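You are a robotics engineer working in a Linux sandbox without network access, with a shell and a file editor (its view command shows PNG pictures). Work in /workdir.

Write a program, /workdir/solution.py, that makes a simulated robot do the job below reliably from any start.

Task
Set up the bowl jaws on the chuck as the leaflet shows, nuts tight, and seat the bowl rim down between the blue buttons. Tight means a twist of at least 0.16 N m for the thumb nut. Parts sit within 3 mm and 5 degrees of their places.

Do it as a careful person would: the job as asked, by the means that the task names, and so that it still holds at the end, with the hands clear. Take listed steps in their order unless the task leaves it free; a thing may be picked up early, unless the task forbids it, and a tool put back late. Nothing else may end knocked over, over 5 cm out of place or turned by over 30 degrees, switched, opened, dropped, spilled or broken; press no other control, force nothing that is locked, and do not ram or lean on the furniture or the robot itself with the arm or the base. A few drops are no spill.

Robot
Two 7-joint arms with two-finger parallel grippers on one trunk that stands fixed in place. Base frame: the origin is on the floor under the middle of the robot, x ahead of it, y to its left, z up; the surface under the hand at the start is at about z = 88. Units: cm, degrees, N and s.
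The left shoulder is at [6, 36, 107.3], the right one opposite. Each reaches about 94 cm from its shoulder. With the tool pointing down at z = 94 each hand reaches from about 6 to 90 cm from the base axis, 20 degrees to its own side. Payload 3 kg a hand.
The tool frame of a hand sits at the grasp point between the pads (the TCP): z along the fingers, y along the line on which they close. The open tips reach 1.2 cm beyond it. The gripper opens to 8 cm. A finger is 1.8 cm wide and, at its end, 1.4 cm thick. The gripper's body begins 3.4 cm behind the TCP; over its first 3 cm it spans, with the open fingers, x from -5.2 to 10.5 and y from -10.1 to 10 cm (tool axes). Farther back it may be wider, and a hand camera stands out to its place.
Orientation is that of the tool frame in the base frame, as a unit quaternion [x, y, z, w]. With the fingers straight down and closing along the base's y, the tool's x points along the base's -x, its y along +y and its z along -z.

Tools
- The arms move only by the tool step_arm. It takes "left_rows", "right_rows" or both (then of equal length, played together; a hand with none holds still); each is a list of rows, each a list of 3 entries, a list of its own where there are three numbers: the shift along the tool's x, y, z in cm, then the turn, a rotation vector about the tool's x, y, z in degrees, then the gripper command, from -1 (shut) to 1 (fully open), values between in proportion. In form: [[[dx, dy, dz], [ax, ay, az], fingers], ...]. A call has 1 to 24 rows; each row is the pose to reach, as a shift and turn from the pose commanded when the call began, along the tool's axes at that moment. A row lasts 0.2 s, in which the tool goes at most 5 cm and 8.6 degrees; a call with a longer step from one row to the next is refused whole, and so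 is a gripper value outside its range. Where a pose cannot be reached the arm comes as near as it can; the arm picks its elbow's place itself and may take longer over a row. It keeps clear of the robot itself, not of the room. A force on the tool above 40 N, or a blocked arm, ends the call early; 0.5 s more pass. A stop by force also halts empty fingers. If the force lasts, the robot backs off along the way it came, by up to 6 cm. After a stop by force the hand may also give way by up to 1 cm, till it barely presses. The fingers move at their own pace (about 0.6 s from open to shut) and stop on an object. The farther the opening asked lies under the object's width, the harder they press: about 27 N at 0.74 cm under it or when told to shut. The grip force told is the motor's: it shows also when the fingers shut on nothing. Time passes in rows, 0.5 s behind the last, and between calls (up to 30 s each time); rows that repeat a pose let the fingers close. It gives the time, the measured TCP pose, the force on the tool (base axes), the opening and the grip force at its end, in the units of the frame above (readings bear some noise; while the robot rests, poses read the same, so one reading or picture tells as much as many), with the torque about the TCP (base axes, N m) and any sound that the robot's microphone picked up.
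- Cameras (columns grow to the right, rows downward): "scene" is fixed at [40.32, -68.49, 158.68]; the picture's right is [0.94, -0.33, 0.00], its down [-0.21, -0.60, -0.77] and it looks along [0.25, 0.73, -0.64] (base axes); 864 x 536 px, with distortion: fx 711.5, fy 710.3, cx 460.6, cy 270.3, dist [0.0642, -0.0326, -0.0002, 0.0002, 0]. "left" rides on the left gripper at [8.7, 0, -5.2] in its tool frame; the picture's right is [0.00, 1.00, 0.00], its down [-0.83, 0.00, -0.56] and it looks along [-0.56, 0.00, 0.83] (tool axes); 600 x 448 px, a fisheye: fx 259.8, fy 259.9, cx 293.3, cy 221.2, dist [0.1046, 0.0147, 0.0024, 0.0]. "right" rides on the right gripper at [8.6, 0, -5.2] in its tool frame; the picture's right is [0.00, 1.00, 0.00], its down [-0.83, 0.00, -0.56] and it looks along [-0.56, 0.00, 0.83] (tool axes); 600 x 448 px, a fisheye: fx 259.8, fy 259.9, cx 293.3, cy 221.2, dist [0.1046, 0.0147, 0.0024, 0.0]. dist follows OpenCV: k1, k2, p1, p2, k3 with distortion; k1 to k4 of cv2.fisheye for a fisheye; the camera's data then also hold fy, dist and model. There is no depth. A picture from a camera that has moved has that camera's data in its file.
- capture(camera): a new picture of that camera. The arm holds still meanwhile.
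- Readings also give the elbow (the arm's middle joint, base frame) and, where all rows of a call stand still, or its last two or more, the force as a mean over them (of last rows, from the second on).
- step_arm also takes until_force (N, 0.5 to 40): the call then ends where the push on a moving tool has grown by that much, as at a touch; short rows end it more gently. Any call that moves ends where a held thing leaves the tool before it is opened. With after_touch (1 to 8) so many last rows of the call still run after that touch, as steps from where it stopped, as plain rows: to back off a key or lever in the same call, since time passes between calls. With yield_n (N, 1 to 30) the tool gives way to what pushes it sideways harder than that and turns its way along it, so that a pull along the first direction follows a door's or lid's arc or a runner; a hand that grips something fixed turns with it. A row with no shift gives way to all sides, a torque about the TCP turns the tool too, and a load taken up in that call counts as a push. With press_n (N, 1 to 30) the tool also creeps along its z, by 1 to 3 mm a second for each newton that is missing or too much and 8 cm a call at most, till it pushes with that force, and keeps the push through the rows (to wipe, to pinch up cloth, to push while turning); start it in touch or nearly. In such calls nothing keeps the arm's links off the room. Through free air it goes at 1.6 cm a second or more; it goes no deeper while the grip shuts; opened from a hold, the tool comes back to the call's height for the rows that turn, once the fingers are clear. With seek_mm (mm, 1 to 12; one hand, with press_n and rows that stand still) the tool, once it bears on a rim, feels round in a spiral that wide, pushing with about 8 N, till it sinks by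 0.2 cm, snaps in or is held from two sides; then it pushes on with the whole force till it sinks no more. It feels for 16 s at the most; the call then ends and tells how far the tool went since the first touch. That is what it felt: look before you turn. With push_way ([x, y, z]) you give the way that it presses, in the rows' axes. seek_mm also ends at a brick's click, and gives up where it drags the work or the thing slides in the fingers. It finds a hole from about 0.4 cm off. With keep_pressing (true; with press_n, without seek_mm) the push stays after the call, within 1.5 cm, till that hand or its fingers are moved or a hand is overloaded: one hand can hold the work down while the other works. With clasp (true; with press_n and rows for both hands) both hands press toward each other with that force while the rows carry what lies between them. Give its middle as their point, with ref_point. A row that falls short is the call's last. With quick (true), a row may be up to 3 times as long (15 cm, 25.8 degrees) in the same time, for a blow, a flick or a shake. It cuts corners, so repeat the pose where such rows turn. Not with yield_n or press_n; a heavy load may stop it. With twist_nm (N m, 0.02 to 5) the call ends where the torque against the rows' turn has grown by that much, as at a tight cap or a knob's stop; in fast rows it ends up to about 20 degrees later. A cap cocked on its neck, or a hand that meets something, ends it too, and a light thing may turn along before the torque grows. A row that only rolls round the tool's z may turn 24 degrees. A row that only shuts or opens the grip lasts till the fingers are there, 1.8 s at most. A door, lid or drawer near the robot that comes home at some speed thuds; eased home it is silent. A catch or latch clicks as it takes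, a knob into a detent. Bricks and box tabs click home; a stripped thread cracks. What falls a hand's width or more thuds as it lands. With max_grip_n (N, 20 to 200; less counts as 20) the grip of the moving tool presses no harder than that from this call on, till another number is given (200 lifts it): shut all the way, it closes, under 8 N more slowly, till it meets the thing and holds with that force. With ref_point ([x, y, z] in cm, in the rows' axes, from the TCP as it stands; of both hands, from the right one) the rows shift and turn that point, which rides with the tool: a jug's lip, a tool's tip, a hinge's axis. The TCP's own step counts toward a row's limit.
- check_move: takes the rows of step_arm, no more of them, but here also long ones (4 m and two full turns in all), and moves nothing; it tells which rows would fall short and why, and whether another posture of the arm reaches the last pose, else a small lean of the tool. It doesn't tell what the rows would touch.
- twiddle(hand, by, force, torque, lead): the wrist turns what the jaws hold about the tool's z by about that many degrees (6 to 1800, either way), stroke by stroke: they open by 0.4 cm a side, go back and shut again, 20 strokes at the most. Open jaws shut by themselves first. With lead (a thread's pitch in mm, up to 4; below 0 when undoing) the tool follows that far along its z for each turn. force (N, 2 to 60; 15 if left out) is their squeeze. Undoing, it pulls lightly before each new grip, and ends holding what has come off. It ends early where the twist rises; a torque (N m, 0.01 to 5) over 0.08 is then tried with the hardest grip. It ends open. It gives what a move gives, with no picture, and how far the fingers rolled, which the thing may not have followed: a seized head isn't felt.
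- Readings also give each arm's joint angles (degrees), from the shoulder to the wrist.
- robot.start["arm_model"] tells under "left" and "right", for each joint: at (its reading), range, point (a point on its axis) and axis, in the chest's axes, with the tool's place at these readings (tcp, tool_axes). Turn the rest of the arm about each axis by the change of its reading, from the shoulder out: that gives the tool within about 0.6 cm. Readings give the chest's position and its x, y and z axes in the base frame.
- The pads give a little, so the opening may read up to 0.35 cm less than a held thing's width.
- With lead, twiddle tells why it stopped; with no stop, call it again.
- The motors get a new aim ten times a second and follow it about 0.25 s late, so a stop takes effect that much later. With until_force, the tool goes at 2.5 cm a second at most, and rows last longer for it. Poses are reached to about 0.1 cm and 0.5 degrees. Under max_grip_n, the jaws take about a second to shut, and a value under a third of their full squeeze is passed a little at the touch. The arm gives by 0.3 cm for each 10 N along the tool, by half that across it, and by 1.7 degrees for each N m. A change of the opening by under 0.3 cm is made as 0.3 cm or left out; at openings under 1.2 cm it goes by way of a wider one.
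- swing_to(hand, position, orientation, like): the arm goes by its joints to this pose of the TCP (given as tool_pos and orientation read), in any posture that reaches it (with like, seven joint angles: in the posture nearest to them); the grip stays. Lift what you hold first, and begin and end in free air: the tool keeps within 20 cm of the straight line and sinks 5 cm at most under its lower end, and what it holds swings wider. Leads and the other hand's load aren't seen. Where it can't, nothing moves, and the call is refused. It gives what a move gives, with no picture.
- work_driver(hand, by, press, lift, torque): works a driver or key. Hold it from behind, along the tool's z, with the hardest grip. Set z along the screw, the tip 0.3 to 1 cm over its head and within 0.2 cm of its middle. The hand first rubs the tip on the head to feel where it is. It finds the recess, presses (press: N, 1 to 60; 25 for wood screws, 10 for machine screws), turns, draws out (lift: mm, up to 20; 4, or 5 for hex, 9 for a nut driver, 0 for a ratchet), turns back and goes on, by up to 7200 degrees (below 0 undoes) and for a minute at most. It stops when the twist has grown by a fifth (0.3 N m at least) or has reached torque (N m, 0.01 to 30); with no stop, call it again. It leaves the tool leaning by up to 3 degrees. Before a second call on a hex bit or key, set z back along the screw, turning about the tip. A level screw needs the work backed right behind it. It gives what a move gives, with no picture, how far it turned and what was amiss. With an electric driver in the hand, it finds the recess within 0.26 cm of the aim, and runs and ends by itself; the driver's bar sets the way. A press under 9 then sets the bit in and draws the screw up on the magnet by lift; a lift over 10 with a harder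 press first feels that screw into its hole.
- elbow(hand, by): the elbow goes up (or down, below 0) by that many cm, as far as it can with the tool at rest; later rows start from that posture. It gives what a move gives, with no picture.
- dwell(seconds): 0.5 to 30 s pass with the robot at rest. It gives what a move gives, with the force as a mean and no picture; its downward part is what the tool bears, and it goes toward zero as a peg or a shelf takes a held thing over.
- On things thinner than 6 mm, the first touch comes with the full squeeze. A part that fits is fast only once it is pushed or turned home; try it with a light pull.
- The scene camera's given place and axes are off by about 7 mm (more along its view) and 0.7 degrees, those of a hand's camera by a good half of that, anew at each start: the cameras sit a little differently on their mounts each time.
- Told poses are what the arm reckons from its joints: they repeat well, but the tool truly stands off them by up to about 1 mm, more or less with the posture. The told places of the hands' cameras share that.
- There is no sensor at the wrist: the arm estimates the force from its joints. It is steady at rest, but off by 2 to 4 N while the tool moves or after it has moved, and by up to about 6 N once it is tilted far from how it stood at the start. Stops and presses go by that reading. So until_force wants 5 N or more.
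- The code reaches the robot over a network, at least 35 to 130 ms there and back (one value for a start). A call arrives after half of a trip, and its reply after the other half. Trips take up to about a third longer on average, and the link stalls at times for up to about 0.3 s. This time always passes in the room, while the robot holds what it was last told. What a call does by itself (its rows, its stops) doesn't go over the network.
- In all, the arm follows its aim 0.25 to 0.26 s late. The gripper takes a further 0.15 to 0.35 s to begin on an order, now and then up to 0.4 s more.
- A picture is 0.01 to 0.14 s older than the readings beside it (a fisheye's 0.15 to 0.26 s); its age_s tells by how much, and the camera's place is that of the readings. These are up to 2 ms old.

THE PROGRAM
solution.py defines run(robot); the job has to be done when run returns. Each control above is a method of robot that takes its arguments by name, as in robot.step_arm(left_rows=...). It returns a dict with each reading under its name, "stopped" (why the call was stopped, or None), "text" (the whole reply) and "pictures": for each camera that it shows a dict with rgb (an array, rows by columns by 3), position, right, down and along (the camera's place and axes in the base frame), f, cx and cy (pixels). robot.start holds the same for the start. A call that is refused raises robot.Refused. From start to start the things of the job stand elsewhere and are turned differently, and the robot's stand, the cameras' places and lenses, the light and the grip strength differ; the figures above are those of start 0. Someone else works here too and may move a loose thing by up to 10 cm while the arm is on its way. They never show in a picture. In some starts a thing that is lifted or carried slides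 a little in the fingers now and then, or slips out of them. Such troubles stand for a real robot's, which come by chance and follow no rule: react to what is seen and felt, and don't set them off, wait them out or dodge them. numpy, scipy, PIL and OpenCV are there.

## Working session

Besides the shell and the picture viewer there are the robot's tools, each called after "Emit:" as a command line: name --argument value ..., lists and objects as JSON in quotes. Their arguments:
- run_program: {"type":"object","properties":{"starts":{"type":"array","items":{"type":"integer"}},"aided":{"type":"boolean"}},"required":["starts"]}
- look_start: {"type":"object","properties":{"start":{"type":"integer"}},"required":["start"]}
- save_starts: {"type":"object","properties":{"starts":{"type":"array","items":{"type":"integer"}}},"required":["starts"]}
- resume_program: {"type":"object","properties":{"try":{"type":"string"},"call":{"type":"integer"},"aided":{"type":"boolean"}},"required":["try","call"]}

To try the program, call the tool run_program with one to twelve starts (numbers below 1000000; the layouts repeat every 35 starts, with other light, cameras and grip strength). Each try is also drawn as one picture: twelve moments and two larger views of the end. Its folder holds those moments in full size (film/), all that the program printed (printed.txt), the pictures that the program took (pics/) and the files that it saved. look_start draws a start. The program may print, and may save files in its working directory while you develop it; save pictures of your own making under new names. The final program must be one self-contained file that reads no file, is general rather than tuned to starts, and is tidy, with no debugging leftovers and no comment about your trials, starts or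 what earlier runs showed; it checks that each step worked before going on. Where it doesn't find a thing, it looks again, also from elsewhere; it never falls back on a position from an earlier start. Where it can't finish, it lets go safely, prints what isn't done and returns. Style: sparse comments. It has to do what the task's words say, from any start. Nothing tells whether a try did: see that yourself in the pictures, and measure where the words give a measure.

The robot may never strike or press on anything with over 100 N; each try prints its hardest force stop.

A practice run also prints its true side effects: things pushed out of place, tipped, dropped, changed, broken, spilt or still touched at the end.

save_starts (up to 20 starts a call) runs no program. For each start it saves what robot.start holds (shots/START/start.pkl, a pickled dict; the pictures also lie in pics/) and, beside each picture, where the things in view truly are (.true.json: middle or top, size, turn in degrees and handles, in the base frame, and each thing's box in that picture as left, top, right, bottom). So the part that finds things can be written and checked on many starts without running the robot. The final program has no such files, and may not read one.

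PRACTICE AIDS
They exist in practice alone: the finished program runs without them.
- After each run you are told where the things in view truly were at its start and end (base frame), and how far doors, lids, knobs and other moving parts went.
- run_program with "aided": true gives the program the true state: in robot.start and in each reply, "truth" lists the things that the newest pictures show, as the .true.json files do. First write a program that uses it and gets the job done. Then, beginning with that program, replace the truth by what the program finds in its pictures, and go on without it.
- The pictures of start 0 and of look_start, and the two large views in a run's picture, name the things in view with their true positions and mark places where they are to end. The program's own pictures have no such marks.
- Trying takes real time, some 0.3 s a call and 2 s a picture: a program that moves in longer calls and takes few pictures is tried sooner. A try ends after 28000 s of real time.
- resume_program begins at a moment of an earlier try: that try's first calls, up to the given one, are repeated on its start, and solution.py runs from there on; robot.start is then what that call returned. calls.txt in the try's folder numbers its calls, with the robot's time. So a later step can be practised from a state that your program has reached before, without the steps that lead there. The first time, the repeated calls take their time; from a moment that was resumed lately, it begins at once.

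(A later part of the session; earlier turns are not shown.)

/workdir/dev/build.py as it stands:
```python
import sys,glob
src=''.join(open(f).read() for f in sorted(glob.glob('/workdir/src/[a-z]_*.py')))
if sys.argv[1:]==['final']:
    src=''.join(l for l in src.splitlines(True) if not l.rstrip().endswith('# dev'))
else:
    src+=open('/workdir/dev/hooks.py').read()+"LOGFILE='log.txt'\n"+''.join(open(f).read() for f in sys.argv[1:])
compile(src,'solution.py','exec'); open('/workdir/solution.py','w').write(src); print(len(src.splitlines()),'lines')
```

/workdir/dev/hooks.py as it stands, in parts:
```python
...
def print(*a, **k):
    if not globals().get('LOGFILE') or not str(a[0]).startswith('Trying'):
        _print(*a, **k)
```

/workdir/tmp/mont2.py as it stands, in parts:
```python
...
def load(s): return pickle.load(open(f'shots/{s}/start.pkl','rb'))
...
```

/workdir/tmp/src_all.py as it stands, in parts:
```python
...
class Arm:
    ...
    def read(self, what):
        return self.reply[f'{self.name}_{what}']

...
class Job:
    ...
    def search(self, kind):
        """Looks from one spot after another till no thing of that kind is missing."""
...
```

```bash
cd /workdir && sed -n 48,136p src/d_arm.py
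```

```text
class Arm:
    def __init__(self, robot, name):
        self.robot, self.name, self.side = robot, name, 1 if name == 'left' else -1
        self.eye, self.reply = Eye(), robot.start
        self.load = self.origin = self.way = None
        self.home = np.array([38., 46 * self.side, 120, 0, 0, 0])
        self.opening = min(8., self.read('width'))
        self.pose = np.zeros(6)
        self.resync()

    def read(self, what):
        return self.reply[f'{self.name}_{what}']

    @property
    def tool(self):
        return self.read('tool_pos') + self.eye.offset, Rotation.from_quat(self.read('orientation')).as_matrix()

    def resync(self, push=0):
        """Takes the measured pose as the present one; under a push the arm's aim lies lower."""
        p, R = self.tool
        self.commanded = p - .05 * push * UP, R
        self.pose = np.r_[p, self.pose[3:5], self.pose[5] + spin_of(axes(self.pose).T @ R)[2]]

    def play(self, poses, opening=None, **options):
        """Sends the poses as rows, the present one first; returns why the arm was stopped, if it was."""
        self.opening = self.opening if opening is None else opening
        askew = spin_of(self.commanded[1].T @ axes(self.pose))
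        if norm(askew) > 6:
            self.send(np.zeros((24, 3)), np.linspace(0, askew, 24))
            self.commanded = self.commanded[0], axes(self.pose)
        for i in range(0, len(poses), 24):
            part, (p, R) = np.array(poses[i:i + 24]), self.commanded
            stopped = self.send((part[:, :3] - p) @ R, spin_of(R.T @ axes(part)), **options)
            LOG('   ', self.name[0], self.reply['time'], len(part), part[-1].round(2), options, 'err', (self.tool[0] - part[-1][:3]).round(2), spin_of(axes(part[-1]).T @ self.tool[1]).round(1), 'F', self.read('wrist_force'), 'J', np.round(self.read('joint angles')).astype(int), 'w', self.read('width'), NOTES(self.reply))  # dev
            self.pose, self.commanded = part[-1], (part[-1, :3], axes(part[-1]))
            p, R = self.tool
            if 'press_n' not in options and (norm(p - self.pose[:3]) > .9 or norm(spin_of(R.T @ axes(self.pose))) > 5):
                stopped = stopped or 'the arm fell short'
            if stopped or 'press_n' in options:
                self.pose = part[np.argmin(norm(part[:, :3] - p, axis=1) + 10 * norm(axes(part) - R, axis=(1, 2)))]
                self.resync(0 if stopped else options['press_n'])
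            if stopped:
                return stopped
        return None

    def send(self, shifts, spins, **options):
        rows = [[shift.tolist(), spin.tolist(), self.opening / 4 - 1] for shift, spin in zip(shifts, spins)]
        self.reply = self.robot.step_arm(**{f'{self.name}_rows': rows}, **options)
        return self.reply['stopped']

    @property
    def winding(self):
        return abs(self.read('joint angles')[2])

    def unwind(self):
        """Brings the arm, which stands at home, back to its plain posture."""
        quaternion = Rotation.from_matrix(axes(self.home)).as_quat()
        with contextlib.suppress(self.robot.Refused):
            self.reply = self.robot.swing_to(hand=self.name, position=self.home[:3].tolist(),
                                             orientation=quaternion.tolist(), like=[-17, -41, 0, 135, 0, 86, -17])
        LOG('  unwind', self.name, self.reply['time'], self.read('joint angles'), NOTES(self.reply))  # dev
        self.resync()

    def follow(self, path, step=4.5, opening=None, **options):
        poses = [self.pose]
        for goal in np.array(path, float):
            if norm(goal - poses[-1]) > 1e-3:
                poses += [*between(poses[-1], goal, step, 7.8), goal]
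        return self.play(poses + poses[-1:], opening, **options)

    def rolled(self, at, to, pace=23.5):
        """Poses that lead to a point nearby and then roll the hand there."""
        rolls = np.r_[np.linspace(self.pose[5], to, int(abs(to - self.pose[5]) / pace) + 2), to]
        return [np.r_[at, self.pose[3:5], roll] for roll in rolls]

    def press(self, force, poses, **options):
        down = (-self.commanded[1][2]).tolist()
        return self.play(poses, press_n=force, push_way=down, **options)

    def fingers(self, opening, **options):
        return self.play([self.pose], opening, **options)

    def look(self):
        return self.view(self.robot.capture(camera=self.name)['pictures'][self.name])

    def view(self, picture):
        p, R = self.tool
        KEEP(self, picture)  # dev
        return View(picture, self.eye, (p - self.eye.offset, R), self.read('width'))
```

View /workdir/runs/032_start146/film.png

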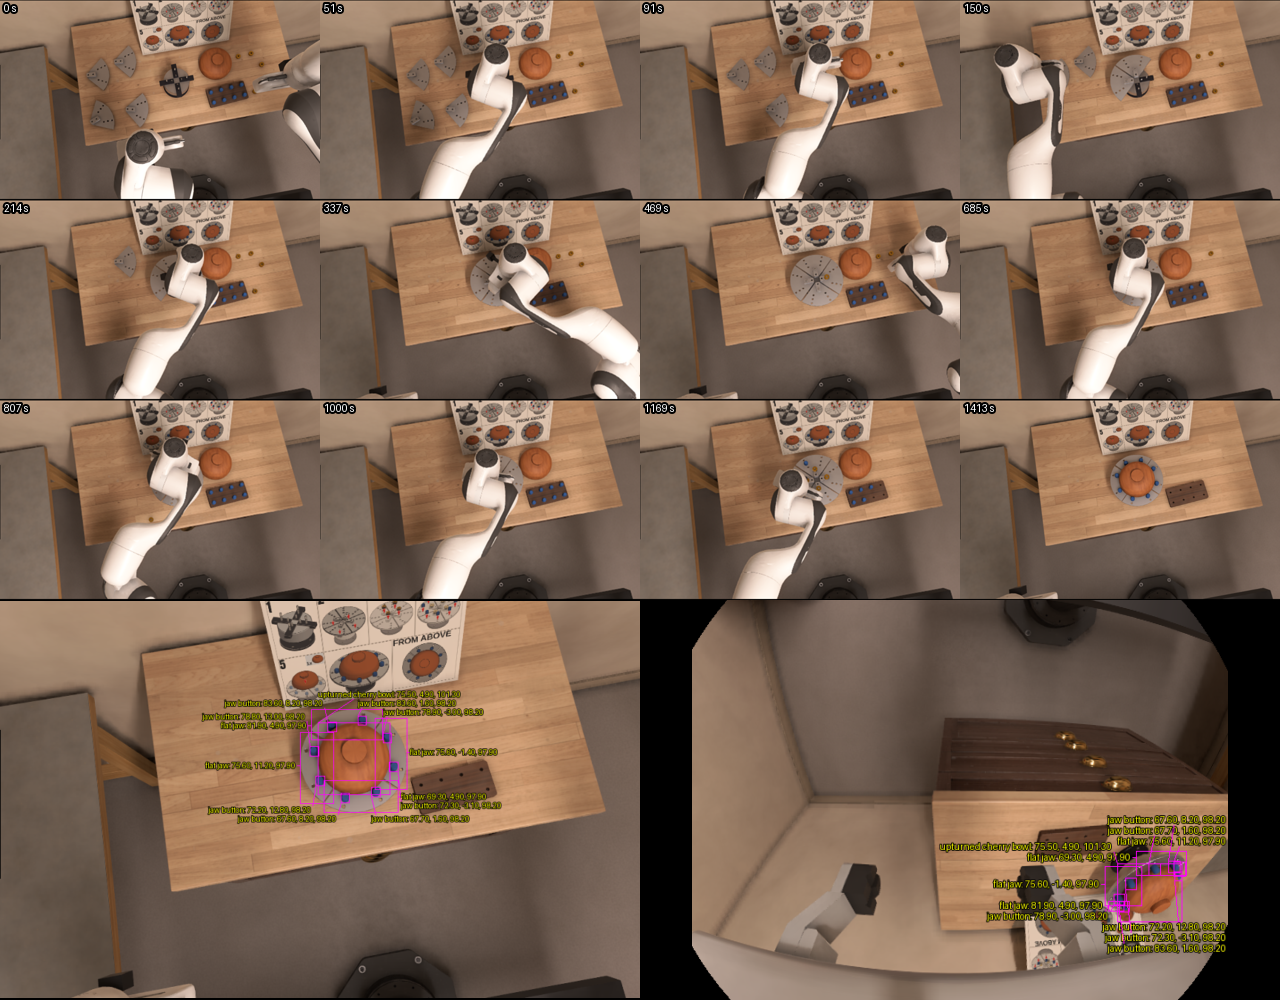

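```bash
cd /workdir/runs/032_start146 && ls film; python - <<'E'
import json,glob
for f in sorted(glob.glob('pics/*.json')):
    if 'true' in f: continue
    d=json.load(open(f)); print(f[5:-5],[round(x) for x in d['position']],end=' | ')
E
echo; grep -v step_arm calls.txt | awk '{printf "%s:%s%s ", $1,$2,substr($4,1,1)}' | cut -c1-1500
```

```text
00_0s.png
01_51s.png
02_91s.png
03_150s.png
04_214s.png
05_337s.png
06_469s.png
07_685s.png
08_807s.png
09_1000s.png
10_1169s.png
11_1413s.png
000_left [41, 19, 123] | 000_right [52, -24, 132] | 000_scene [48, 13, 200] | 005_right [64, -25, 115] | 007_right [65, -25, 102] | 010_right [79, -32, 102] | 012_right [79, -32, 115] | 015_right [72, -8, 111] | 018_right [64, 6, 111] | 023_left [64, 35, 115] | 026_left [64, 35, 102] | 029_left [79, 41, 102] | 031_left [79, 41, 115] | 034_left [75, 15, 111] | 037_left [67, 1, 111] | 041_left [63, 52, 97] | 051_left [71, 5, 108] | 060_left [71, 5, 108] | 066_left [70, 35, 99] | 076_left [76, 1, 109] | 085_left [76, 1, 109] | 090_left [78, 44, 97] | 095_left [78, 44, 98] | 111_left [72, 43, 99] | 119_left [76, 10, 109] | 127_left [76, 10, 109] | 132_left [82, 31, 95] | 136_left [82, 31, 95] | 150_left [76, 41, 99] | 158_left [80, 5, 109] | 166_left [80, 5, 109] | 169_left [75, 16, 111] | 172_left [67, 2, 111] | 177_right [59, -34, 98] | 186_right [82, 6, 108] | 254_right [84, 1, 108] | 259_right [70, -39, 98] | 268_right [78, 11, 108] | 334_right [67, -2, 108] | 340_right [85, -35, 98] | 344_right [85, -35, 98] | 360_left [55, 25, 98] | 367_left [78, -3, 108] | 393_left [75, -2, 109] | 396_left [75, 16, 111] | 398_left [67, 2, 111] | 403_right [78, -38, 98] | 407_right [78, -38, 98] | 473_left [73, 0, 108] | 478_left [54, 22, 98] | 485_left [74, 1, 108] | 556_left [73, 1, 108] | 561_left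 [75, 16, 111] | 563_left [67, 2, 111] | 566_left [62, -15, 96] | 573_left [73, 20, 104] | 579_left [72, 20, 104] | 583_left [62, -18, 95] | 591_left [77, 16, 102] | 598_left [77, 16, 102] | 602_left [60, -12, 98] | 609_left [65, 18, 105] | 616_left [65, 18, 106] | 620_left [62, -13, 96] | 627_left [74, 1, 103] | 634_left [74, 1, 103] | 638_left [62, -7, 99] | 646_left [61, 14, 106] | 652_left [61, 14, 107] | 657_right [63, -19, 101] | 664_right [86, -6, 108] | 670_right [86, -6, 108] | 674_right [58, -15, 100] | 682_right [62, -4, 106] | 688_right [62, -5, 106] | 693_left [73, -5, 103] | 700_left [76, 3, 110] | 706_left [76, 2, 110] | 709_left [75, 16, 111] | 711_left [67, 2, 111] | 717_right [75, -21, 102] | 724_right [69, -2, 111] | 730_right [69, -2, 111] | 734_left [75, 16, 112] | 736_left [67, 2, 112] | 
2:4.7s 4:7.3c 6:9.5c 8:14.5c 10:16.7c 12:19.8c 14:24.8c 16:34.8s 18:38.2c 20:40.4c 22:45.4c 24:47.7c 26:50.7c 28:55.7c 31:70.2c 38:84.4c 45:100.8c 49:109.6c 57:127.2c 64:143.3c 68:153.1c 72:159.9c 85:187.9c 92:202.3c 99:218.2c 103:227.5c 107:234.2c 119:261.2c 126:274.4c 133:290.6c 136:296.8c 138:301.8c 140:308.1s 143:314.9c 151:332.2c 213:450.4c 218:462.7c 226:480.2c 288:600.6c 293:615.0c 297:621.1c 309:653.0s 312:658.9c 319:674.6c 343:729.4c 346:737.0c 348:742.0c 350:748.2s 353:755.6c 357:761.8c 368:791.1s 420:888.9c 424:898.9c 431:913.6c 500:1046.0c 504:1055.5c 506:1060.6c 509:1069.7c 516:1084.2c 522:1092.6c 526:1100.9c 533:1115.1c 540:1141.1c 544:1150.0c 551:1164.6c 557:1173.8c 561:1182.1c 568:1195.9c 575:1210.0c 579:1218.7c 586:1232.1c 592:1240.5c 597:1253.3c 604:1269.3c 610:1277.5c 614:1287.6c 621:1300.8c 627:1309.2c 632:1324.0c 639:1336.6c 645:1344.6c 648:1349.6c 650:1354.6c 652:1360.6s 655:1367.9c 662:1381.7c 668:1390.5c 672:1401.7c 674:1406.7c 676:1412.5s 
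```

```bash
cd /workdir && python dev/build.py && awk '$1>=28 && $1<=140 || ($1>=309 && $1<=432) {printf "%s:%.0f%s ", $1,$2,($4=="capture"?"C":($4=="swing_to"?"S":""))}' runs/032_start146/calls.txt
```

```text
1507 lines
28:56C 29:68 30:70 31:70C 32:73 33:74 34:76 35:79 36:83 37:84 38:84C 39:86 40:90 41:96 42:97 43:98 44:101 45:101C 46:103 47:107 48:110 49:110C 50:113 51:114 52:116 53:119 54:124 55:126 56:127 57:127C 58:129 59:133 60:139 61:140 62:141 63:143 64:143C 65:145 66:150 67:153 68:153C 69:156 70:158 71:160 72:160C 73:161 74:165 75:167 76:170 77:172 78:174 79:175 80:176 81:178 82:181 83:185 84:188 85:188C 86:191 87:192 88:194 89:197 90:200 91:202 92:202C 93:204 94:208 95:214 96:215 97:216 98:218 99:218C 100:221 101:225 102:227 103:228C 104:230 105:232 106:234 107:234C 108:237 109:240 110:242 111:245 112:247 113:248 114:249 115:252 116:254 117:259 118:261 119:261C 120:264 121:265 122:267 123:270 124:273 125:274 126:274C 127:276 128:280 129:286 130:287 131:288 132:291 133:291C 134:292 135:297 136:297C 137:302 138:302C 139:307 140:308S 309:653S 310:656 311:659 312:659C 313:662 314:663 315:665 316:668 317:673 318:675 319:675C 320:677 321:679 322:684 323:686 324:688 325:689 326:695 327:697 328:698 329:700 330:702 331:703 332:705 333:706 334:710 335:712 336:714 337:715 338:716 339:718 340:719 341:724 342:729 343:729C 344:736 345:737 346:737C 347:742 348:742C 349:747 350:748S 351:752 352:756 353:756C 354:759 355:760 356:762 357:762C 358:766 359:770 360:773 361:775 362:777 363:778 364:779 365:781 366:785 367:790 368:791S 369:796 370:798 371:800 372:801 373:802 374:803 375:807 376:809 377:810 378:812 379:815 380:816 381:818 382:821 383:822 384:824 385:827 386:828 387:830 388:833 389:834 390:836 391:839 392:840 393:842 394:845 395:846 396:848 397:852 398:853 399:854 400:858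 401:859 402:860 403:864 404:865 405:866 406:871 407:872 408:873 409:876 410:877 411:879 412:880 413:881 414:882 415:883 416:885 417:886 418:887 419:889 420:889C 421:892 422:896 423:899 424:899C 425:902 426:903 427:905 428:908 429:912 430:914 431:914C 432:916 
```

Emit:
run_program --starts '[146]'

```text
start 146: the program ran to its end; ended at 1378 s after 672 calls; force stops 0; side effects: none; picture: runs/033_start146/film.png
truly, at the start (base frame, cm): flat jaw middle [67.1, 41.3, 89.0], turned -68.0 degrees; flat jaw middle [67.3, 24.7, 89.0], turned -104.0 degrees; flat jaw middle [87.1, 40.0, 89.0], turned -94.0 degrees; flat jaw middle [91.2, 26.6, 89.0], turned -96.0 degrees; jaw button middle [64.0, -10.2, 90.0], turned -176.0 degrees; jaw button middle [64.4, -14.9, 90.0], turned -176.0 degrees; jaw button middle [64.7, -19.7, 90.0], turned -176.0 degrees; jaw button middle [65.1, -24.5, 90.0], turned -176.0 degrees; jaw button middle [68.8, -9.8, 90.0], turned -176.0 degrees; jaw button middle [69.2, -14.6, 90.0], turned -176.0 degrees; jaw button middle [69.5, -19.4, 90.0], turned -176.0 degrees; jaw button middle [69.9, -24.2, 90.0], turned -176.0 degrees; upturned cherry bowl middle [82.3, -15.0, 91.6], turned 174.0 degrees; thumb nut middle [66.0, -30.1, 88.6], turned 146.0 degrees; thumb nut middle [78.0, -36.2, 88.6], turned -123.0 degrees; thumb nut middle [84.2, -32.6, 88.6], turned -170.0 degrees
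truly, at the end (base frame, cm): flat jaw middle [81.9, 4.9, 97.9], turned -1.0 degrees; flat jaw middle [75.6, 11.3, 97.9], turned 91.0 degrees; flat jaw middle [75.6, -1.4, 97.9], turned -89.0 degrees; flat jaw middle [69.3, 5.0, 97.9], turned 180.0 degrees; jaw button middle [67.7, 1.7, 98.2], turned -169.0 degrees; jaw button middle [67.7, 8.3, 98.2], turned -144.0 degrees; jaw button middle [72.2, 12.9, 98.2], turned -150.0 degrees; jaw button middle [78.8, 13.0, 98.2], turned -152.0 degrees; jaw button middle [72.3, -3.1, 98.2], turned -166.0 degrees; jaw button middle [78.9, -2.9, 98.2], turned -56.0 degrees; jaw button middle [83.5, 1.6, 98.2], turned -129.0 degrees; jaw button middle [83.6, 8.2, 98.2], turned 145.0 degrees; upturned cherry bowl middle [75.6, 5.1, 101.3], turned 179.0 degrees
Jaws, nuts, buttons and bowl are in place.
```

```bash
cd /workdir && python - <<'E'
import cv2,numpy as np
d='runs/032_start146/pics/'
ims=[]
for n in ('344_right','360_left','367_left','393_left','396_left','398_left','403_right','407_right','473_left'):
    im=cv2.imread(d+n+'.png')[40:400,60:540]; cv2.putText(im,n,(5,20),0,.7,(0,255,255),2); ims.append(im)
cv2.imwrite('tmp/z.png',np.vstack([np.hstack(ims[i:i+3]) for i in (0,3,6)]))
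E
grep -n "FETCH nut" runs/033_start146/log.txt | cut -c1-160
```

```text
194:FETCH nut p=[ 66.17 -29.89  88.  ] yaw=0.0 lean=0.0 s=0.78 -1 [ 66.2 -29.9  89.4  30.    0.    0. ] to [75.7   0.93 99.5 ]
294:FETCH nut p=[ 78.17 -35.96  88.  ] yaw=0.0 lean=0.0 s=0.91 -1 [ 78.2 -36.   89.4  20.    0.    0. ] to [71.38  5.21 99.5 ]
411:FETCH nut p=[ 84.08 -26.2   88.  ] yaw=0.0 lean=0.0 s=0.87 -1 [ 84.1 -26.2  89.4 100.    0.    0. ] to None
430:FETCH nut p=[61.54 19.12 88.  ] yaw=-130.1 lean=0.0 s=0.00 1 [ 61.5  19.1  89.4 -40.    0.    0. ] to [79.98  5.25 99.5 ]
538:FETCH nut p=[ 84.4 -32.4  88. ] yaw=0.0 lean=0.0 s=0.90 -1 [ 84.4 -32.4  89.4  40.    0.    0. ] to None
542:FETCH nut p=[ 84.4 -32.4  88. ] yaw=0.0 lean=0.0 s=0.90 -1 [ 84.4 -32.4  89.4 -30.    0.    0. ] to None
559:FETCH nut p=[61.41 19.17 88.  ] yaw=0.4 lean=0.0 s=0.00 1 [ 61.4  19.2  89.4 -10.    0.    0. ] to [75.66  9.53 99.5 ]
```

View /workdir/tmp/z.png

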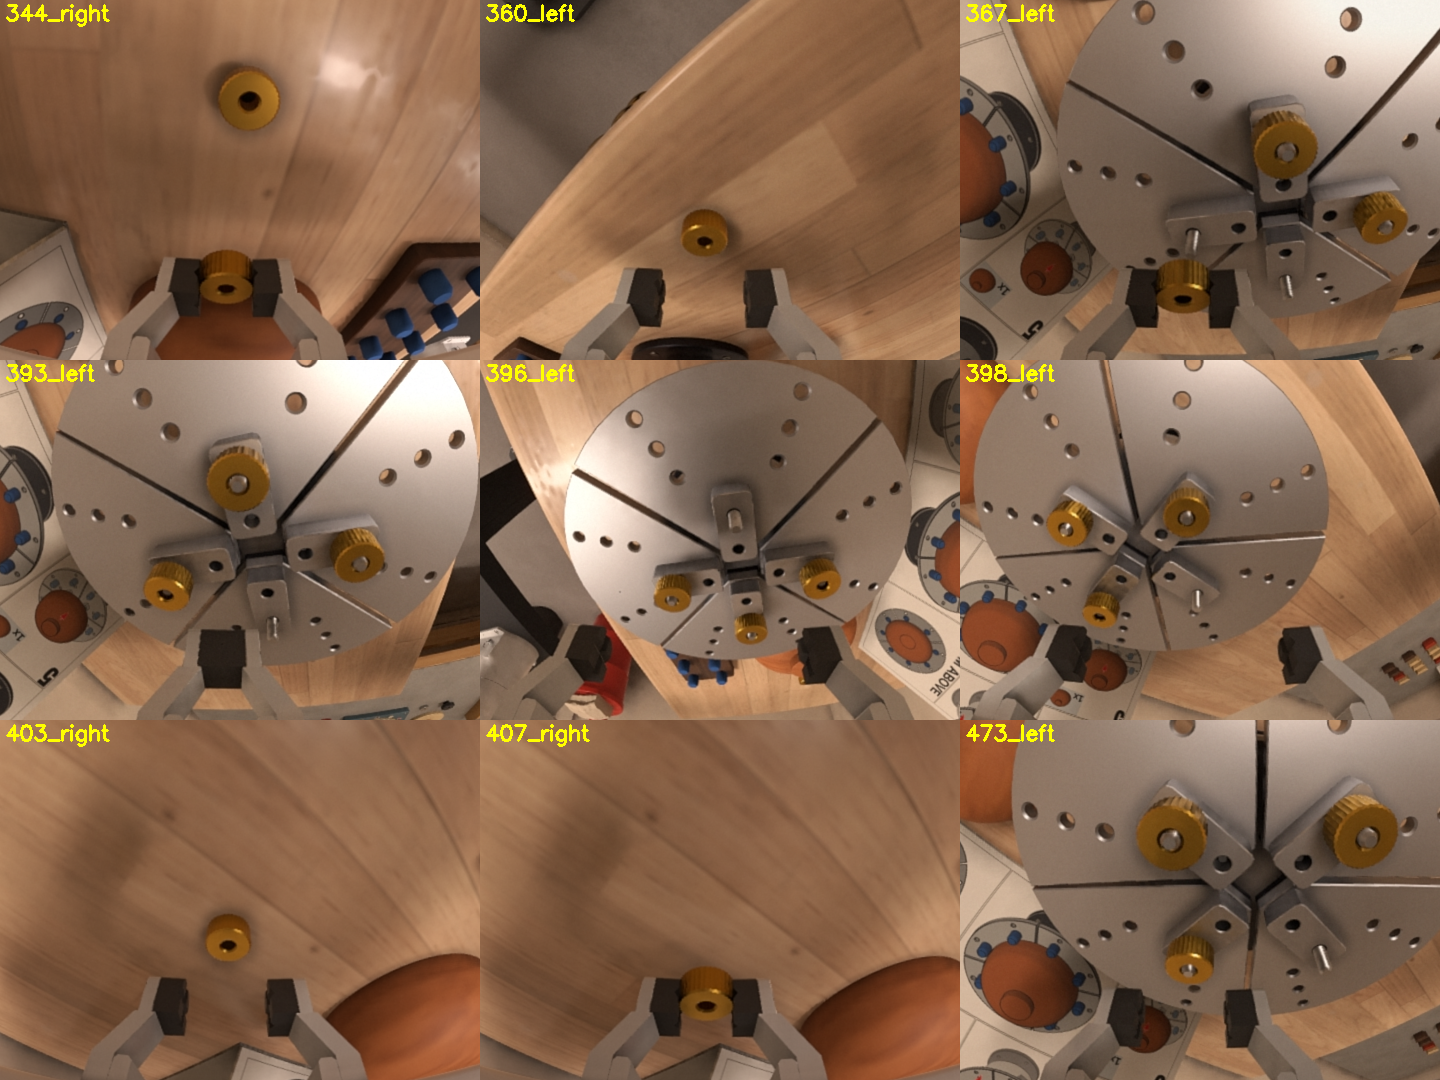

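```bash
cd /workdir && sed -n 440,478p runs/033_start146/log.txt | sed 's/  */ /g; s/\[ /[/g' | cut -c1-235
```

```text
 l 680.6 1 [61.59 19.07 89.42 -40. 0. 0. ] {} err [0.02 -0.04 0. ] [0. -0.3 -0.1] F [0.3, 0.3, 1.2] J [4 20 13 120 -7 40 -18] w 1.97 
 l 682.6 7 [61.59 19.07 92.62 -40. 0. 0. ] {} err [-0.04 -0. -0.03] [-0. -0.1 -0.1] F [-0.4, -0.4, -0.8] J [4 17 14 120 -6 44 -19] w 1.97 
 l 685.6 12 [61.54 19.12 103.82 -40. 0. 0. ] {} err [0.04 0.01 -0.03] [0.1 0.2 -0.1] F [0.5, -0.5, 0.3] J [3 8 15 114 -2 59 -22] w 1.97 
 l 690.1 20 [77.15 6.47 103.9 -22.57 -5. -100. ] {} err [-0.01 -0.03 -0.07] [-0.1 -0.1 0.3] F [0.3, -0.7, 0.2] J [22 42 0 63 0 71 100] w 1.97 
 l 692.1 7 [79.92 5.32 102.87 -22.57 -5. -100. ] {} err [0.01 -0.02 -0.05] [-0.1 0.1 0.3] F [0.0, 0.2, 0.3] J [22 54 0 43 0 78 100] w 1.97 
 view 41 left
 in hand [-0.01 -0.15 0.07] tilt -1.5 0.79 0.78
 l 694.1 7 [79.91 5.32 102.18 -22.57 -5. -100. ] {'until_force': 12} err [0.03 -0.03 0.02] [-0.2 -0. -0.3] F [-1.5, 0.4, 1.4] J [22 54 0 45 0 77 100] w 1.97 
 l 696.7 10 [79.91 5.32 102.18 -22.57 -5. -100. ] {'press_n': 8, 'push_way': [-0.015134435901338623, 0.08583165117743131, 0.9961946980917455]} err [-0.02 0. -1.21] [-0.2 -0. -0.3] F [-4.1, -0.1, 5.6] J [22 53 0 47 0 75 100] w 1.97 
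 l 702.0 24 [79.88 5.24 100.97 -22.57 -5. 72.2 ] {'press_n': 8, 'push_way': [-0.015275219909976386, 0.08263696007326667, 0.9964626437988287]} err [0.03 0.11 -0.1 ] [0.1 -0.4 -0.2] F [2.5, 2.8, 6.5] J [12 55 22 47 -18 76 -66] w 2.02 
 depth -0.06
 l 703.0 2 [79.91 5.35 100.87 -22.57 -5. 71.95] {} err [0. -0.01 -0.01] [0.2 0.1 0.2] F [3.7, 3.3, 2.3] J [12 55 22 47 -19 76 -66] w 2.02 
 l 704.8 1 [79.91 5.35 100.87 -22.57 -5. 71.95] {} err [-0.01 0. -0.02] [0.4 0. 0.2] F [-0.3, 0.1, 0.7] J [12 55 22 46 -19 76 -66] w 3.31 
 l 706.5 6 [79.9 5.35 102.87 -22.57 -5. 72.13] {} err [0.01 -0.17 -0.03] [-0.7 0.4 0.1] F [0.8, -0.1, 1.3] J [13 54 22 45 -19 78 -66] w 3.31 
 l 711.9 24 [79.92 5.32 102.87 -22.57 -5. -100. ] {} err [-0.01 -0.19 -0.05] [0.7 -0.5 0.1] F [1.1, 0.7, 0.5] J [24 53 -2 46 1 76 100] w 3.31 
 l 713.9 7 [77.15 6.47 103.9 -22.57 -5. -100. ] {} err [-0.05 -0.1 -0.09] [0.7 -0.5 0.3] F [0.1, -0.7, 0.1] J [24 41 -2 64 1 69 100] w 3.31 
 l 715.6 6 [77.14 6.43 103.9 -22.57 -5. -100. ] {} err [-0.07 -0.17 -0.1 ] [0.7 -0.5 0.3] F [-0.3, -0.3, -0.2] J [24 41 -2 64 1 69 100] w 3.31 
 l 717.6 7 [79.91 5.28 102.87 -22.57 -5. -100. ] {} err [-0.05 -0.1 -0.05] [0.7 -0.5 0.1] F [-0.5, 0.0, 0.2] J [24 52 -2 46 1 76 100] w 3.31 
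 l 719.5 7 [79.91 5.28 100.87 -22.57 -5. -100. ] {'until_force': 12} err [-0.01 -0.11 0.01] [0.7 -0.5 0.1] F [-0.4, 0.9, 1.5] J [24 52 -2 49 1 73 100] w 3.31 
 l 720.7 3 [79.91 5.28 100.87 -22.57 -5. -100. ] {} err [-0. -0.11 0. ] [0.7 -0.5 0.1] F [-0.3, 1.0, 1.6] J [24 52 -2 49 1 73 100] w 3.31 
 l 722.0 4 [79.91 5.28 100.87 -22.57 -5. -100. ] {} err [-0.01 -0.03 -0.06] [0.2 0. 0.1] F [0.2, -0.6, 1.5] J [24 53 -2 48 1 74 99] w 3.31 
 l 723.2 1 [79.91 5.28 100.87 -22.57 -5. -100. ] {} err [-0. 0.01 -0.02] [-0.6 -0. 0.1] F [3.6, 0.0, 0.9] J [23 54 -2 46 1 76 100] w 2.04 
 l 726.7 15 [79.91 5.28 100.79 -22.57 -5. 190. ] {'twist_nm': 0.45} err [0.05 0.11 0.04] [-0.6 0. 0.3] F [-0.5, 3.1, 3.5] J [7 58 34 46 -29 78 -182] w 1.97 
 stroke 0 290 -0.03 1.97 False
 l 729.1 10 [79.91 5.28 101.49 -22.57 -5. 190. ] {'until_force': 7} err [0.05 0.11 -0.66] [-0.4 -0.2 0.4] F [-1.6, 1.7, 1.4] J [7 58 34 46 -29 78 -182] w 1.97 stopped in row 9 (left hand): the force on the tool changed by as much as wa
 l 730.0 2 [79.96 5.39 100.83 -22.57 -5. 190.43] {} err [0. -0.01 0.01] [-0.2 0. 0. ] F [2.4, 0.4, 1.4] J [7 57 34 46 -29 77 -182] w 1.97 
 l 731.0 1 [79.96 5.39 100.83 -22.57 -5. 190.43] {} err [-0.01 -0.02 -0.01] [0.1 -0.2 0. ] F [0.8, -0.4, 1.2] J [8 57 34 46 -29 78 -181] w 3.26 
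 free 0.03
 l 734.5 15 [79.91 5.28 100.79 -22.57 -5. -100. ] {} err [-0.03 -0.01 0. ] [0. 0.3 -0.5] F [-0.3, 0.3, -0.8] J [25 53 -6 48 5 74 99] w 3.26 
 l 735.8 1 [79.88 5.27 100.79 -22.57 -5. -100.48] {} err [0.01 0.04 0.02] [-0.1 -0.3 0.2] F [2.3, 0.7, -0.3] J [25 53 -6 48 5 75 99] w 2.14 
 l 739.3 15 [79.91 5.28 100.71 -22.57 -5. 190. ] {'twist_nm': 0.45} err [0.02 0.09 0.02] [-0.4 -0. 0.6] F [0.3, 2.1, 2.1] J [8 57 32 46 -27 77 -182] w 2.11 
 stroke 1 290 -0.05 2.11 False
 l 740.3 2 [79.91 5.28 100.71 -22.57 -5. 190. ] {} err [0.02 0.09 0.02] [-0.5 -0.2 0.5] F [0.2, 2.6, 2.6] J [8 57 32 46 -27 77 -182] w 2.11 
 l 741.4 1 [79.91 5.28 100.71 -22.57 -5. 190. ] {} err [-0. -0.01 -0.02] [0.1 0.2 0.5] F [-0.8, 0.6, 0.6] J [8 56 32 48 -27 76 -182] w 3.31 
 free -0.01
 l 745.0 15 [79.91 5.28 100.74 -22.57 -5. -100. ] {} err [-0.03 0.03 -0.01] [-0.1 0. -0.5] F [0.3, -0.3, 0.2] J [24 53 -4 48 3 74 99] w 3.31 
 l 746.2 1 [79.88 5.31 100.73 -22.57 -5. -100.47] {} err [0. 0.02 -0.02] [-0.3 -0. 0.2] F [3.3, -1.4, 0.2] J [24 54 -4 47 3 75 99] w 1.99 
 l 749.8 15 [79.91 5.28 100.66 -22.57 -5. 190. ] {'twist_nm': 0.45} err [-0. 0.12 0.07] [-0.6 -0.1 0.4] F [0.1, 2.0, 1.8] J [8 57 33 46 -28 77 -182] w 1.97 
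 stroke 2 290 -0.12 1.97 False
```

```bash
cd /workdir && python - <<'E'
import glob,re
for f in sorted(glob.glob('runs/02[78]*/log.txt')+glob.glob('runs/03*/log.txt')):
    L=open(f).read().split('\n'); out=[]
    for i,l in enumerate(L):
        if l.strip().startswith('stroke 0 ') and 'until_force' in L[i+1]:
            n=L[i+1]; e=re.search(r'err \[(.*?)\]',n)[1].split(); r=re.search(r'row (\d+)',n); J=re.search(r'J \[(.*?)\]',n)[1].split(); F=re.search(r'F \[(.*?)\]',n)[1].split(',')
            out.append(f"row{r and r[1]}/e{e[2]}/J4={J[3]}/F{F[2].strip()}")
    if out: print(f[5:-8],' '.join(out))
E
```

```text
027_start100 row7/e-0.69/J4=45/F0.0 row8/e-0.83/J4=46/F0.2 row8/e-0.7/J4=46/F-0.7 row7/e-0.7/J4=78/F-0.4 row6/e-0.7/J4=79/F-1.0 row6/e-0.7/J4=95/F0.1
027_start102 row8/e-0.7/J4=57/F1.5 row8/e-0.69/J4=57/F0.7 row8/e-0.75/J4=63/F2.2 row7/e-0.67/J4=63/F0.8 row7/e-0.72/J4=70/F-0.4 row6/e-0.7/J4=90/F-0.8 row5/e-0.7/J4=91/F0.7
027_start103 row9/e-0.76/J4=46/F0.9 row7/e-0.79/J4=46/F-1.0 row8/e-0.72/J4=47/F-0.8 row8/e-0.71/J4=48/F-0.3 row8/e-0.66/J4=70/F0.6 row8/e-0.7/J4=76/F-0.9
027_start104 row7/e-0.72/J4=57/F-1.1 row7/e-0.69/J4=62/F0.3 row7/e-0.67/J4=71/F0.2 row7/e-0.66/J4=90/F-1.6
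027_start73 row9/e-0.67/J4=56/F-0.6 row7/e-0.61/J4=62/F-0.4 row7/e-0.8/J4=71/F-0.8 row7/e-0.74/J4=90/F-2.4 row6/e-0.7/J4=91/F-1.2
027_start74 row7/e-0.71/J4=47/F2.2 row8/e-0.74/J4=48/F0.1 row7/e-0.65/J4=70/F0.2 row7/e-0.68/J4=75/F0.6
027_start92 row7/e-0.67/J4=50/F-0.2 row6/e-0.7/J4=51/F-0.8 row7/e-0.63/J4=61/F-0.6 row7/e-0.68/J4=79/F-1.3 row6/e-0.7/J4=79/F0.5 row7/e-0.8/J4=85/F-0.6
027_start94 row9/e-0.76/J4=50/F-0.4 row8/e-0.71/J4=61/F1.0 row7/e-0.69/J4=79/F0.5 row7/e-0.7/J4=85/F0.5
027_start95 row5/e-0.79/J4=45/F1.7 row8/e-0.55/J4=45/F-1.0 row7/e-0.69/J4=48/F-1.0 row8/e-0.72/J4=48/F0.7 row9/e-0.73/J4=70/F-0.8 row8/e-0.69/J4=75/F1.9 row5/e-0.64/J4=76/F3.7
027_start96 row9/e-0.76/J4=44/F1.3 row7/e-0.7/J4=47/F0.8 row9/e-0.66/J4=70/F0.2 row8/e-0.72/J4=75/F-0.9
027_start98 row8/e-0.7/J4=50/F0.5 row6/e-0.74/J4=61/F0.6 row7/e-0.77/J4=79/F0.2 rowNone/e-0.04/J4=83/F-2.0 rowNone/e-0.04/J4=83/F-2.5 rowNone/e0.02/J4=83/F-2.6 rowNone/e0.01/J4=83/F-1.5 rowNone/e-0.01/J4=83/F-2.2 rowNone/e0.03/J4=83/F-1.0 rowNone/e-0.02/J4=83/F-2.0 rowNone/e-0.06/J4=84/F-2.2 rowNone/e0.04/J4=81/F-1.9 rowNone/e-0.01/J4=83/F-1.2 rowNone/e0./J4=84/F-1.8 rowNone/e0.02/J4=83/F-1.4 rowNone/e-0.03/J4=83/F-2.0 rowNone/e0.05/J4=81/F-3.4 rowNone/e-0.02/J4=81/F-2.3 rowNone/e0.04/J4=83/F-0.9
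027_start99 row4/e-0.77/J4=44/F0.5 row8/e-0.74/J4=46/F0.6 row8/e-0.7/J4=46/F0.4 row4/e-0.62/J4=48/F1.3 row8/e-0.65/J4=70/F0.0 row7/e-0.75/J4=91/F1.2
028_start100 rowNone/e-0.16/J4=77/F-4.8 row7/e-0.68/J4=78/F0.3 row8/e-0.71/J4=47/F0.0 row8/e-0.71/J4=45/F-0.3 row7/e-0.66/J4=95/F0.9
028_start99 rowNone/e0.05/J4=62/F1.0 row5/e-0.76/J4=45/F0.7 row5/e-0.69/J4=48/F0.9 row6/e-0.74/J4=70/F0.2 row7/e-0.74/J4=92/F-0.5
030_start114 row6/e-0.8/J4=45/F-0.8 row7/e-0.79/J4=48/F-0.3 row7/e-0.77/J4=70/F0.0 row7/e-0.76/J4=91/F0.0
030_start132 row7/e-0.7/J4=46/F1.1 row7/e-0.71/J4=47/F-1.0 row6/e-0.72/J4=77/F-0.7 row7/e-0.68/J4=93/F0.1
031_start132 row8/e-0.78/J4=47/F-0.6 row9/e-0.78/J4=45/F0.1 row7/e-0.69/J4=76/F1.2 row7/e-0.68/J4=93/F0.3
033_start146 row8/e-0.7/J4=48/F1.6 row6/e-0.73/J4=55/F0.0 row9/e-0.66/J4=46/F1.4 row9/e-0.53/J4=69/F0.6
```

```bash
cd /workdir && awk '$1>=428 && $1<=506 {printf "%s:%.1f%s ", $1,$2-p,($4=="capture"?"C":($4=="swing_to"?"S":""))} {p=$2}' runs/032_start146/calls.txt; echo; echo; awk '$1>=330 && $1<=420 {printf "%s:%.1f%s ", $1,$2-p,($4=="capture"?"C":($4=="swing_to"?"S":""))} {p=$2}' runs/032_start146/calls.txt
```

```text
428:3.0 429:4.2 430:1.3 431:0.1C 432:2.0 433:2.5 434:5.4 435:0.9 436:1.0 437:1.7 438:5.4 439:1.3 440:1.8 441:1.3 442:2.0 443:1.1 444:1.3 445:3.5 446:2.3 447:1.0 448:1.1 449:3.6 450:1.2 451:3.6 452:0.9 453:1.6 454:3.5 455:1.4 456:1.1 457:4.4 458:0.9 459:1.4 460:3.6 461:1.3 462:1.1 463:3.6 464:1.0 465:1.3 466:3.6 467:1.3 468:1.2 469:3.5 470:1.0 471:1.6 472:3.0 473:1.9 474:4.2 475:0.9 476:1.4 477:1.9 478:1.2 479:1.2 480:3.6 481:2.2 482:1.0 483:1.1 484:3.6 485:1.2 486:3.6 487:0.9 488:1.0 489:3.5 490:1.2 491:1.2 492:0.9 493:1.2 494:1.1 495:1.3 496:1.1 497:1.0 498:0.9 499:1.8 500:0.0C 501:2.0 502:6.2 503:1.3 504:0.0C 505:5.0 506:0.1C 

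330:1.9 331:1.2 332:1.3 333:1.3 334:3.6 335:2.5 336:1.6 337:1.2 338:1.6 339:1.2 340:1.4 341:5.3 342:5.0 343:0.0C 344:6.2 345:1.4 346:0.0C 347:5.0 348:0.0C 349:4.9 350:1.3S 351:4.2 352:3.1 353:0.1C 354:3.0 355:1.2 356:2.0 357:0.0C 358:3.7 359:4.1 360:3.2 361:2.3 362:2.0 363:0.9 364:1.0 365:2.0 366:3.6 367:4.9 368:1.6S 369:4.6 370:1.9 371:2.0 372:1.1 373:1.4 374:1.3 375:3.6 376:2.0 377:1.0 378:1.5 379:3.6 380:1.3 381:1.2 382:3.5 383:1.0 384:1.5 385:3.6 386:1.3 387:1.2 388:3.5 389:1.0 390:1.3 391:3.6 392:1.4 393:1.1 394:3.6 395:0.9 396:2.0 397:3.6 398:1.3 399:1.2 400:3.5 401:1.0 402:1.5 403:3.6 404:1.3 405:1.2 406:4.5 407:1.0 408:1.1 409:3.2 410:1.2 411:1.4 412:0.9 413:1.2 414:1.3 415:1.2 416:1.3 417:1.0 418:1.5 419:1.8 420:0.0C 
```

```bash
cd /workdir && cat > solution.py <<'E'
def run(robot):
    s = robot.start
    print(s['stopped'])
    for k in ('time', 'left_tool_pos', 'left_wrist_force', 'left_moment', 'left_width', 'left_joint angles'):
        print(k, s[k])
E
```

```text
(no output)
```

Emit:
resume_program --try "032_start146" --call 472

```text
start 146: the program ran to its end; ended at 1000 s after 0 calls; force stops 3, the hardest at 50 N; side effects: none; picture: runs/034_start146/film.png
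truly, at the start (base frame, cm): flat jaw middle [67.1, 41.3, 89.0], turned -68.0 degrees; flat jaw middle [67.3, 24.7, 89.0], turned -104.0 degrees; flat jaw middle [87.1, 40.0, 89.0], turned -94.0 degrees; flat jaw middle [91.2, 26.6, 89.0], turned -96.0 degrees; jaw button middle [64.0, -10.2, 90.0], turned -176.0 degrees; jaw button middle [64.4, -14.9, 90.0], turned -176.0 degrees; jaw button middle [64.7, -19.7, 90.0], turned -176.0 degrees; jaw button middle [65.1, -24.5, 90.0], turned -176.0 degrees; jaw button middle [68.8, -9.8, 90.0], turned -176.0 degrees; jaw button middle [69.2, -14.6, 90.0], turned -176.0 degrees; jaw button middle [69.5, -19.4, 90.0], turned -176.0 degrees; jaw button middle [69.9, -24.2, 90.0], turned -176.0 degrees; upturned cherry bowl middle [82.3, -15.0, 91.6], turned 174.0 degrees; thumb nut middle [66.0, -30.1, 88.6], turned 146.0 degrees; thumb nut middle [78.0, -36.2, 88.6], turned -123.0 degrees; thumb nut middle [84.2, -32.6, 88.6], turned -170.0 degrees
truly, at the end (base frame, cm): flat jaw middle [81.9, 4.9, 97.9], turned 0.0 degrees; flat jaw middle [75.6, 11.2, 98.0], turned 91.0 degrees; flat jaw middle [75.6, -1.4, 97.9], turned -89.0 degrees; flat jaw middle [69.3, 4.9, 97.9], turned -180.0 degrees; jaw button middle [64.0, -10.2, 90.0], turned -176.0 degrees; jaw button middle [64.4, -14.9, 90.0], turned -176.0 degrees; jaw button middle [64.7, -19.7, 90.0], turned -176.0 degrees; jaw button middle [65.1, -24.5, 90.0], turned -176.0 degrees; jaw button middle [68.8, -9.8, 90.0], turned -176.0 degrees; jaw button middle [69.2, -14.6, 90.0], turned -176.0 degrees; jaw button middle [69.5, -19.4, 90.0], turned -176.0 degrees; jaw button middle [69.9, -24.2, 90.0], turned -176.0 degrees; upturned cherry bowl middle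 [82.3, -15.0, 91.6], turned 174.0 degrees; thumb nut middle [75.6, 0.7, 99.5], turned -62.0 degrees; thumb nut middle [71.3, 5.0, 99.5], turned 42.0 degrees; thumb nut middle [75.6, 9.3, 99.6], turned 36.0 degrees
stopped in row 11 (left hand): the force on the tool passed its limit at 50 N (the readings are from after the stop); the commanded pose is now the measured one
time 999.9
left_tool_pos [74.34, 9.43, 100.13]
left_wrist_force [-5.4, 0.8, 1.5]
left_moment [0.2, 0.03, -0.24]
left_width 3.1
left_joint angles [8.3, 40.6, 19.1, 70.9, -12.9, 72.4, 10.3]
```

```bash
cd /workdir && cat > solution.py <<'E'
import numpy as np
def show(s):
    print(s['stopped'] and s['stopped'][:40], *[s[k] for k in ('time', 'left_tool_pos', 'left_orientation', 'left_wrist_force', 'left_width', 'left_joint angles', 'left_elbow')])
def run(robot):
    show(robot.start)
    g = 3.26 / 4 - 1
    for sign in (-1, 1, -1, 1, -1):
        rows = [[[0, 0, 0], [0, 0, float(a)], g] for a in np.r_[np.linspace(0, 290 * sign, 14), 290 * sign]]
        r = robot.step_arm(left_rows=rows)
        show(r)
        if r['stopped']:
            break
E
```

```text
(no output)
```

Emit:
resume_program --try "032_start146" --call 471

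```text
start 146: the program ran to its end; ended at 1015 s after 5 calls; force stops 2, the hardest at 40 N; side effects: none; picture: runs/035_start146/film.png
truly, at the start (base frame, cm): flat jaw middle [67.1, 41.3, 89.0], turned -68.0 degrees; flat jaw middle [67.3, 24.7, 89.0], turned -104.0 degrees; flat jaw middle [87.1, 40.0, 89.0], turned -94.0 degrees; flat jaw middle [91.2, 26.6, 89.0], turned -96.0 degrees; jaw button middle [64.0, -10.2, 90.0], turned -176.0 degrees; jaw button middle [64.4, -14.9, 90.0], turned -176.0 degrees; jaw button middle [64.7, -19.7, 90.0], turned -176.0 degrees; jaw button middle [65.1, -24.5, 90.0], turned -176.0 degrees; jaw button middle [68.8, -9.8, 90.0], turned -176.0 degrees; jaw button middle [69.2, -14.6, 90.0], turned -176.0 degrees; jaw button middle [69.5, -19.4, 90.0], turned -176.0 degrees; jaw button middle [69.9, -24.2, 90.0], turned -176.0 degrees; upturned cherry bowl middle [82.3, -15.0, 91.6], turned 174.0 degrees; thumb nut middle [66.0, -30.1, 88.6], turned 146.0 degrees; thumb nut middle [78.0, -36.2, 88.6], turned -123.0 degrees; thumb nut middle [84.2, -32.6, 88.6], turned -170.0 degrees
truly, at the end (base frame, cm): flat jaw middle [81.9, 4.9, 97.9], turned 0.0 degrees; flat jaw middle [75.5, 11.3, 97.9], turned 92.0 degrees; flat jaw middle [75.6, -1.4, 97.9], turned -89.0 degrees; flat jaw middle [69.3, 4.9, 97.9], turned -180.0 degrees; jaw button middle [64.0, -10.2, 90.0], turned -176.0 degrees; jaw button middle [64.4, -14.9, 90.0], turned -176.0 degrees; jaw button middle [64.7, -19.7, 90.0], turned -176.0 degrees; jaw button middle [65.1, -24.5, 90.0], turned -176.0 degrees; jaw button middle [68.8, -9.8, 90.0], turned -176.0 degrees; jaw button middle [69.2, -14.6, 90.0], turned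 -176.0 degrees; jaw button middle [69.5, -19.4, 90.0], turned -176.0 degrees; jaw button middle [69.9, -24.2, 90.0], turned -176.0 degrees; upturned cherry bowl middle [82.3, -15.0, 91.6], turned 174.0 degrees; thumb nut middle [75.6, 0.7, 99.5], turned -62.0 degrees; thumb nut middle [71.3, 5.0, 99.5], turned 42.0 degrees; thumb nut middle [75.6, 9.3, 99.6], turned 36.0 degrees
None 996.9 [75.67, 9.59, 100.66] [0.964, -0.267, 0.003, 0.001] [0.1, -0.8, 0.2] 3.26 [-9.0, 50.2, 49.0, 67.6, -36.4, 76.8, -174.3] [34.4, 34.2, 123.41]
None 1000.4 [75.68, 9.45, 100.45] [-0.639, 0.769, 0.0, 0.001] [0.5, 0.1, 1.6] 3.26 [18.9, 40.4, 3.0, 68.9, -2.2, 70.6, 101.3] [31.2, 26.9, 126.0]
None 1003.9 [75.67, 9.5, 100.49] [0.964, -0.266, 0.003, 0.0] [-0.7, -0.5, 0.8] 3.26 [-8.5, 50.0, 48.1, 67.5, -36.0, 76.6, -174.4] [34.4, 33.98, 123.4]
None 1007.5 [75.64, 9.49, 100.47] [-0.637, 0.77, -0.002, -0.001] [0.4, 0.7, -0.3] 3.26 [17.8, 40.3, 4.6, 69.2, -3.0, 70.5, 101.4] [31.2, 27.22, 126.09]
None 1011.0 [75.69, 9.49, 100.52] [0.964, -0.267, 0.001, 0.0] [-1.2, -0.2, 0.4] 3.26 [-8.1, 49.9, 47.6, 67.2, -35.5, 76.8, -174.7] [34.31, 33.9, 123.39]
None 1014.6 [75.65, 9.48, 100.53] [-0.637, 0.771, 0.0, 0.001] [-0.2, -0.4, 1.1] 3.26 [18.0, 40.4, 4.3, 68.9, -3.1, 70.8, 101.4] [31.22, 27.12, 126.1]
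```

```bash
cd /workdir && awk 'NR>559' runs/033_start146/log.txt | grep -v "^ *free\|view" | sed -n 20,52p | sed 's/  */ /g; s/\[ /[/g' | grep "^ l [0-9.]* 15\|stroke" | cut -c1-190
```

```text
 l 929.7 15 [75.66 9.53 100.79 -20.81 0. 190. ] {'twist_nm': 0.45} err [-0.14 0.07 0.17] [0.2 0.2 0.5] F [-2.9, 0.2, 3.9] J [2 43 28 69 -20 73 -181] w 1.97 
 stroke 0 290 0.01 1.97 False
 l 937.6 15 [75.66 9.53 100.79 -20.81 0. -100. ] {} err [0.03 -0.01 -0.03] [0.1 -0.1 0.1] F [1.0, -1.0, 1.1] J [31 41 -16 68 11 72 95] w 3.26 
 l 944.4 15 [75.66 9.53 100.71 -20.81 0. 190. ] {'twist_nm': 0.45} err [-0.08 0.03 0.21] [-0.3 -0.2 -0.1] F [-3.6, 1.1, 5.2] J [2 44 29 68 -20 74 -181] w 2.09 
 stroke 1 290 -0.03 2.09 False
 l 950.6 15 [75.66 9.53 100.71 -20.81 0. -100. ] {} err [0.03 -0.07 -0.18] [0.2 -0.1 -0.4] F [0.9, 0.9, -0.4] J [31 41 -16 69 11 71 96] w 3.29 
 l 956.9 15 [75.66 9.53 100.63 -20.81 0. 190. ] {'twist_nm': 0.45} err [-0.08 0.03 0.19] [-0.2 0.2 0.4] F [-3.1, 1.9, 6.6] J [2 43 29 68 -20 73 -181] w 1.97 
 stroke 2 290 -0.06 1.97 False
 l 962.9 15 [75.66 9.53 100.63 -20.81 0. -100. ] {} err [0.08 0. -0.19] [-0.2 -0.1 -0.4] F [0.0, 0.5, -0.1] J [31 42 -16 68 11 72 96] w 3.26 
 l 969.0 15 [75.66 9.53 100.55 -20.81 0. 190. ] {'twist_nm': 0.45} err [-0.08 0.02 0.16] [-0.2 0.3 0.3] F [-3.7, 1.3, 4.1] J [1 44 30 69 -21 73 -181] w 2.09 
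 stroke 3 290 0.0 2.09 False
```

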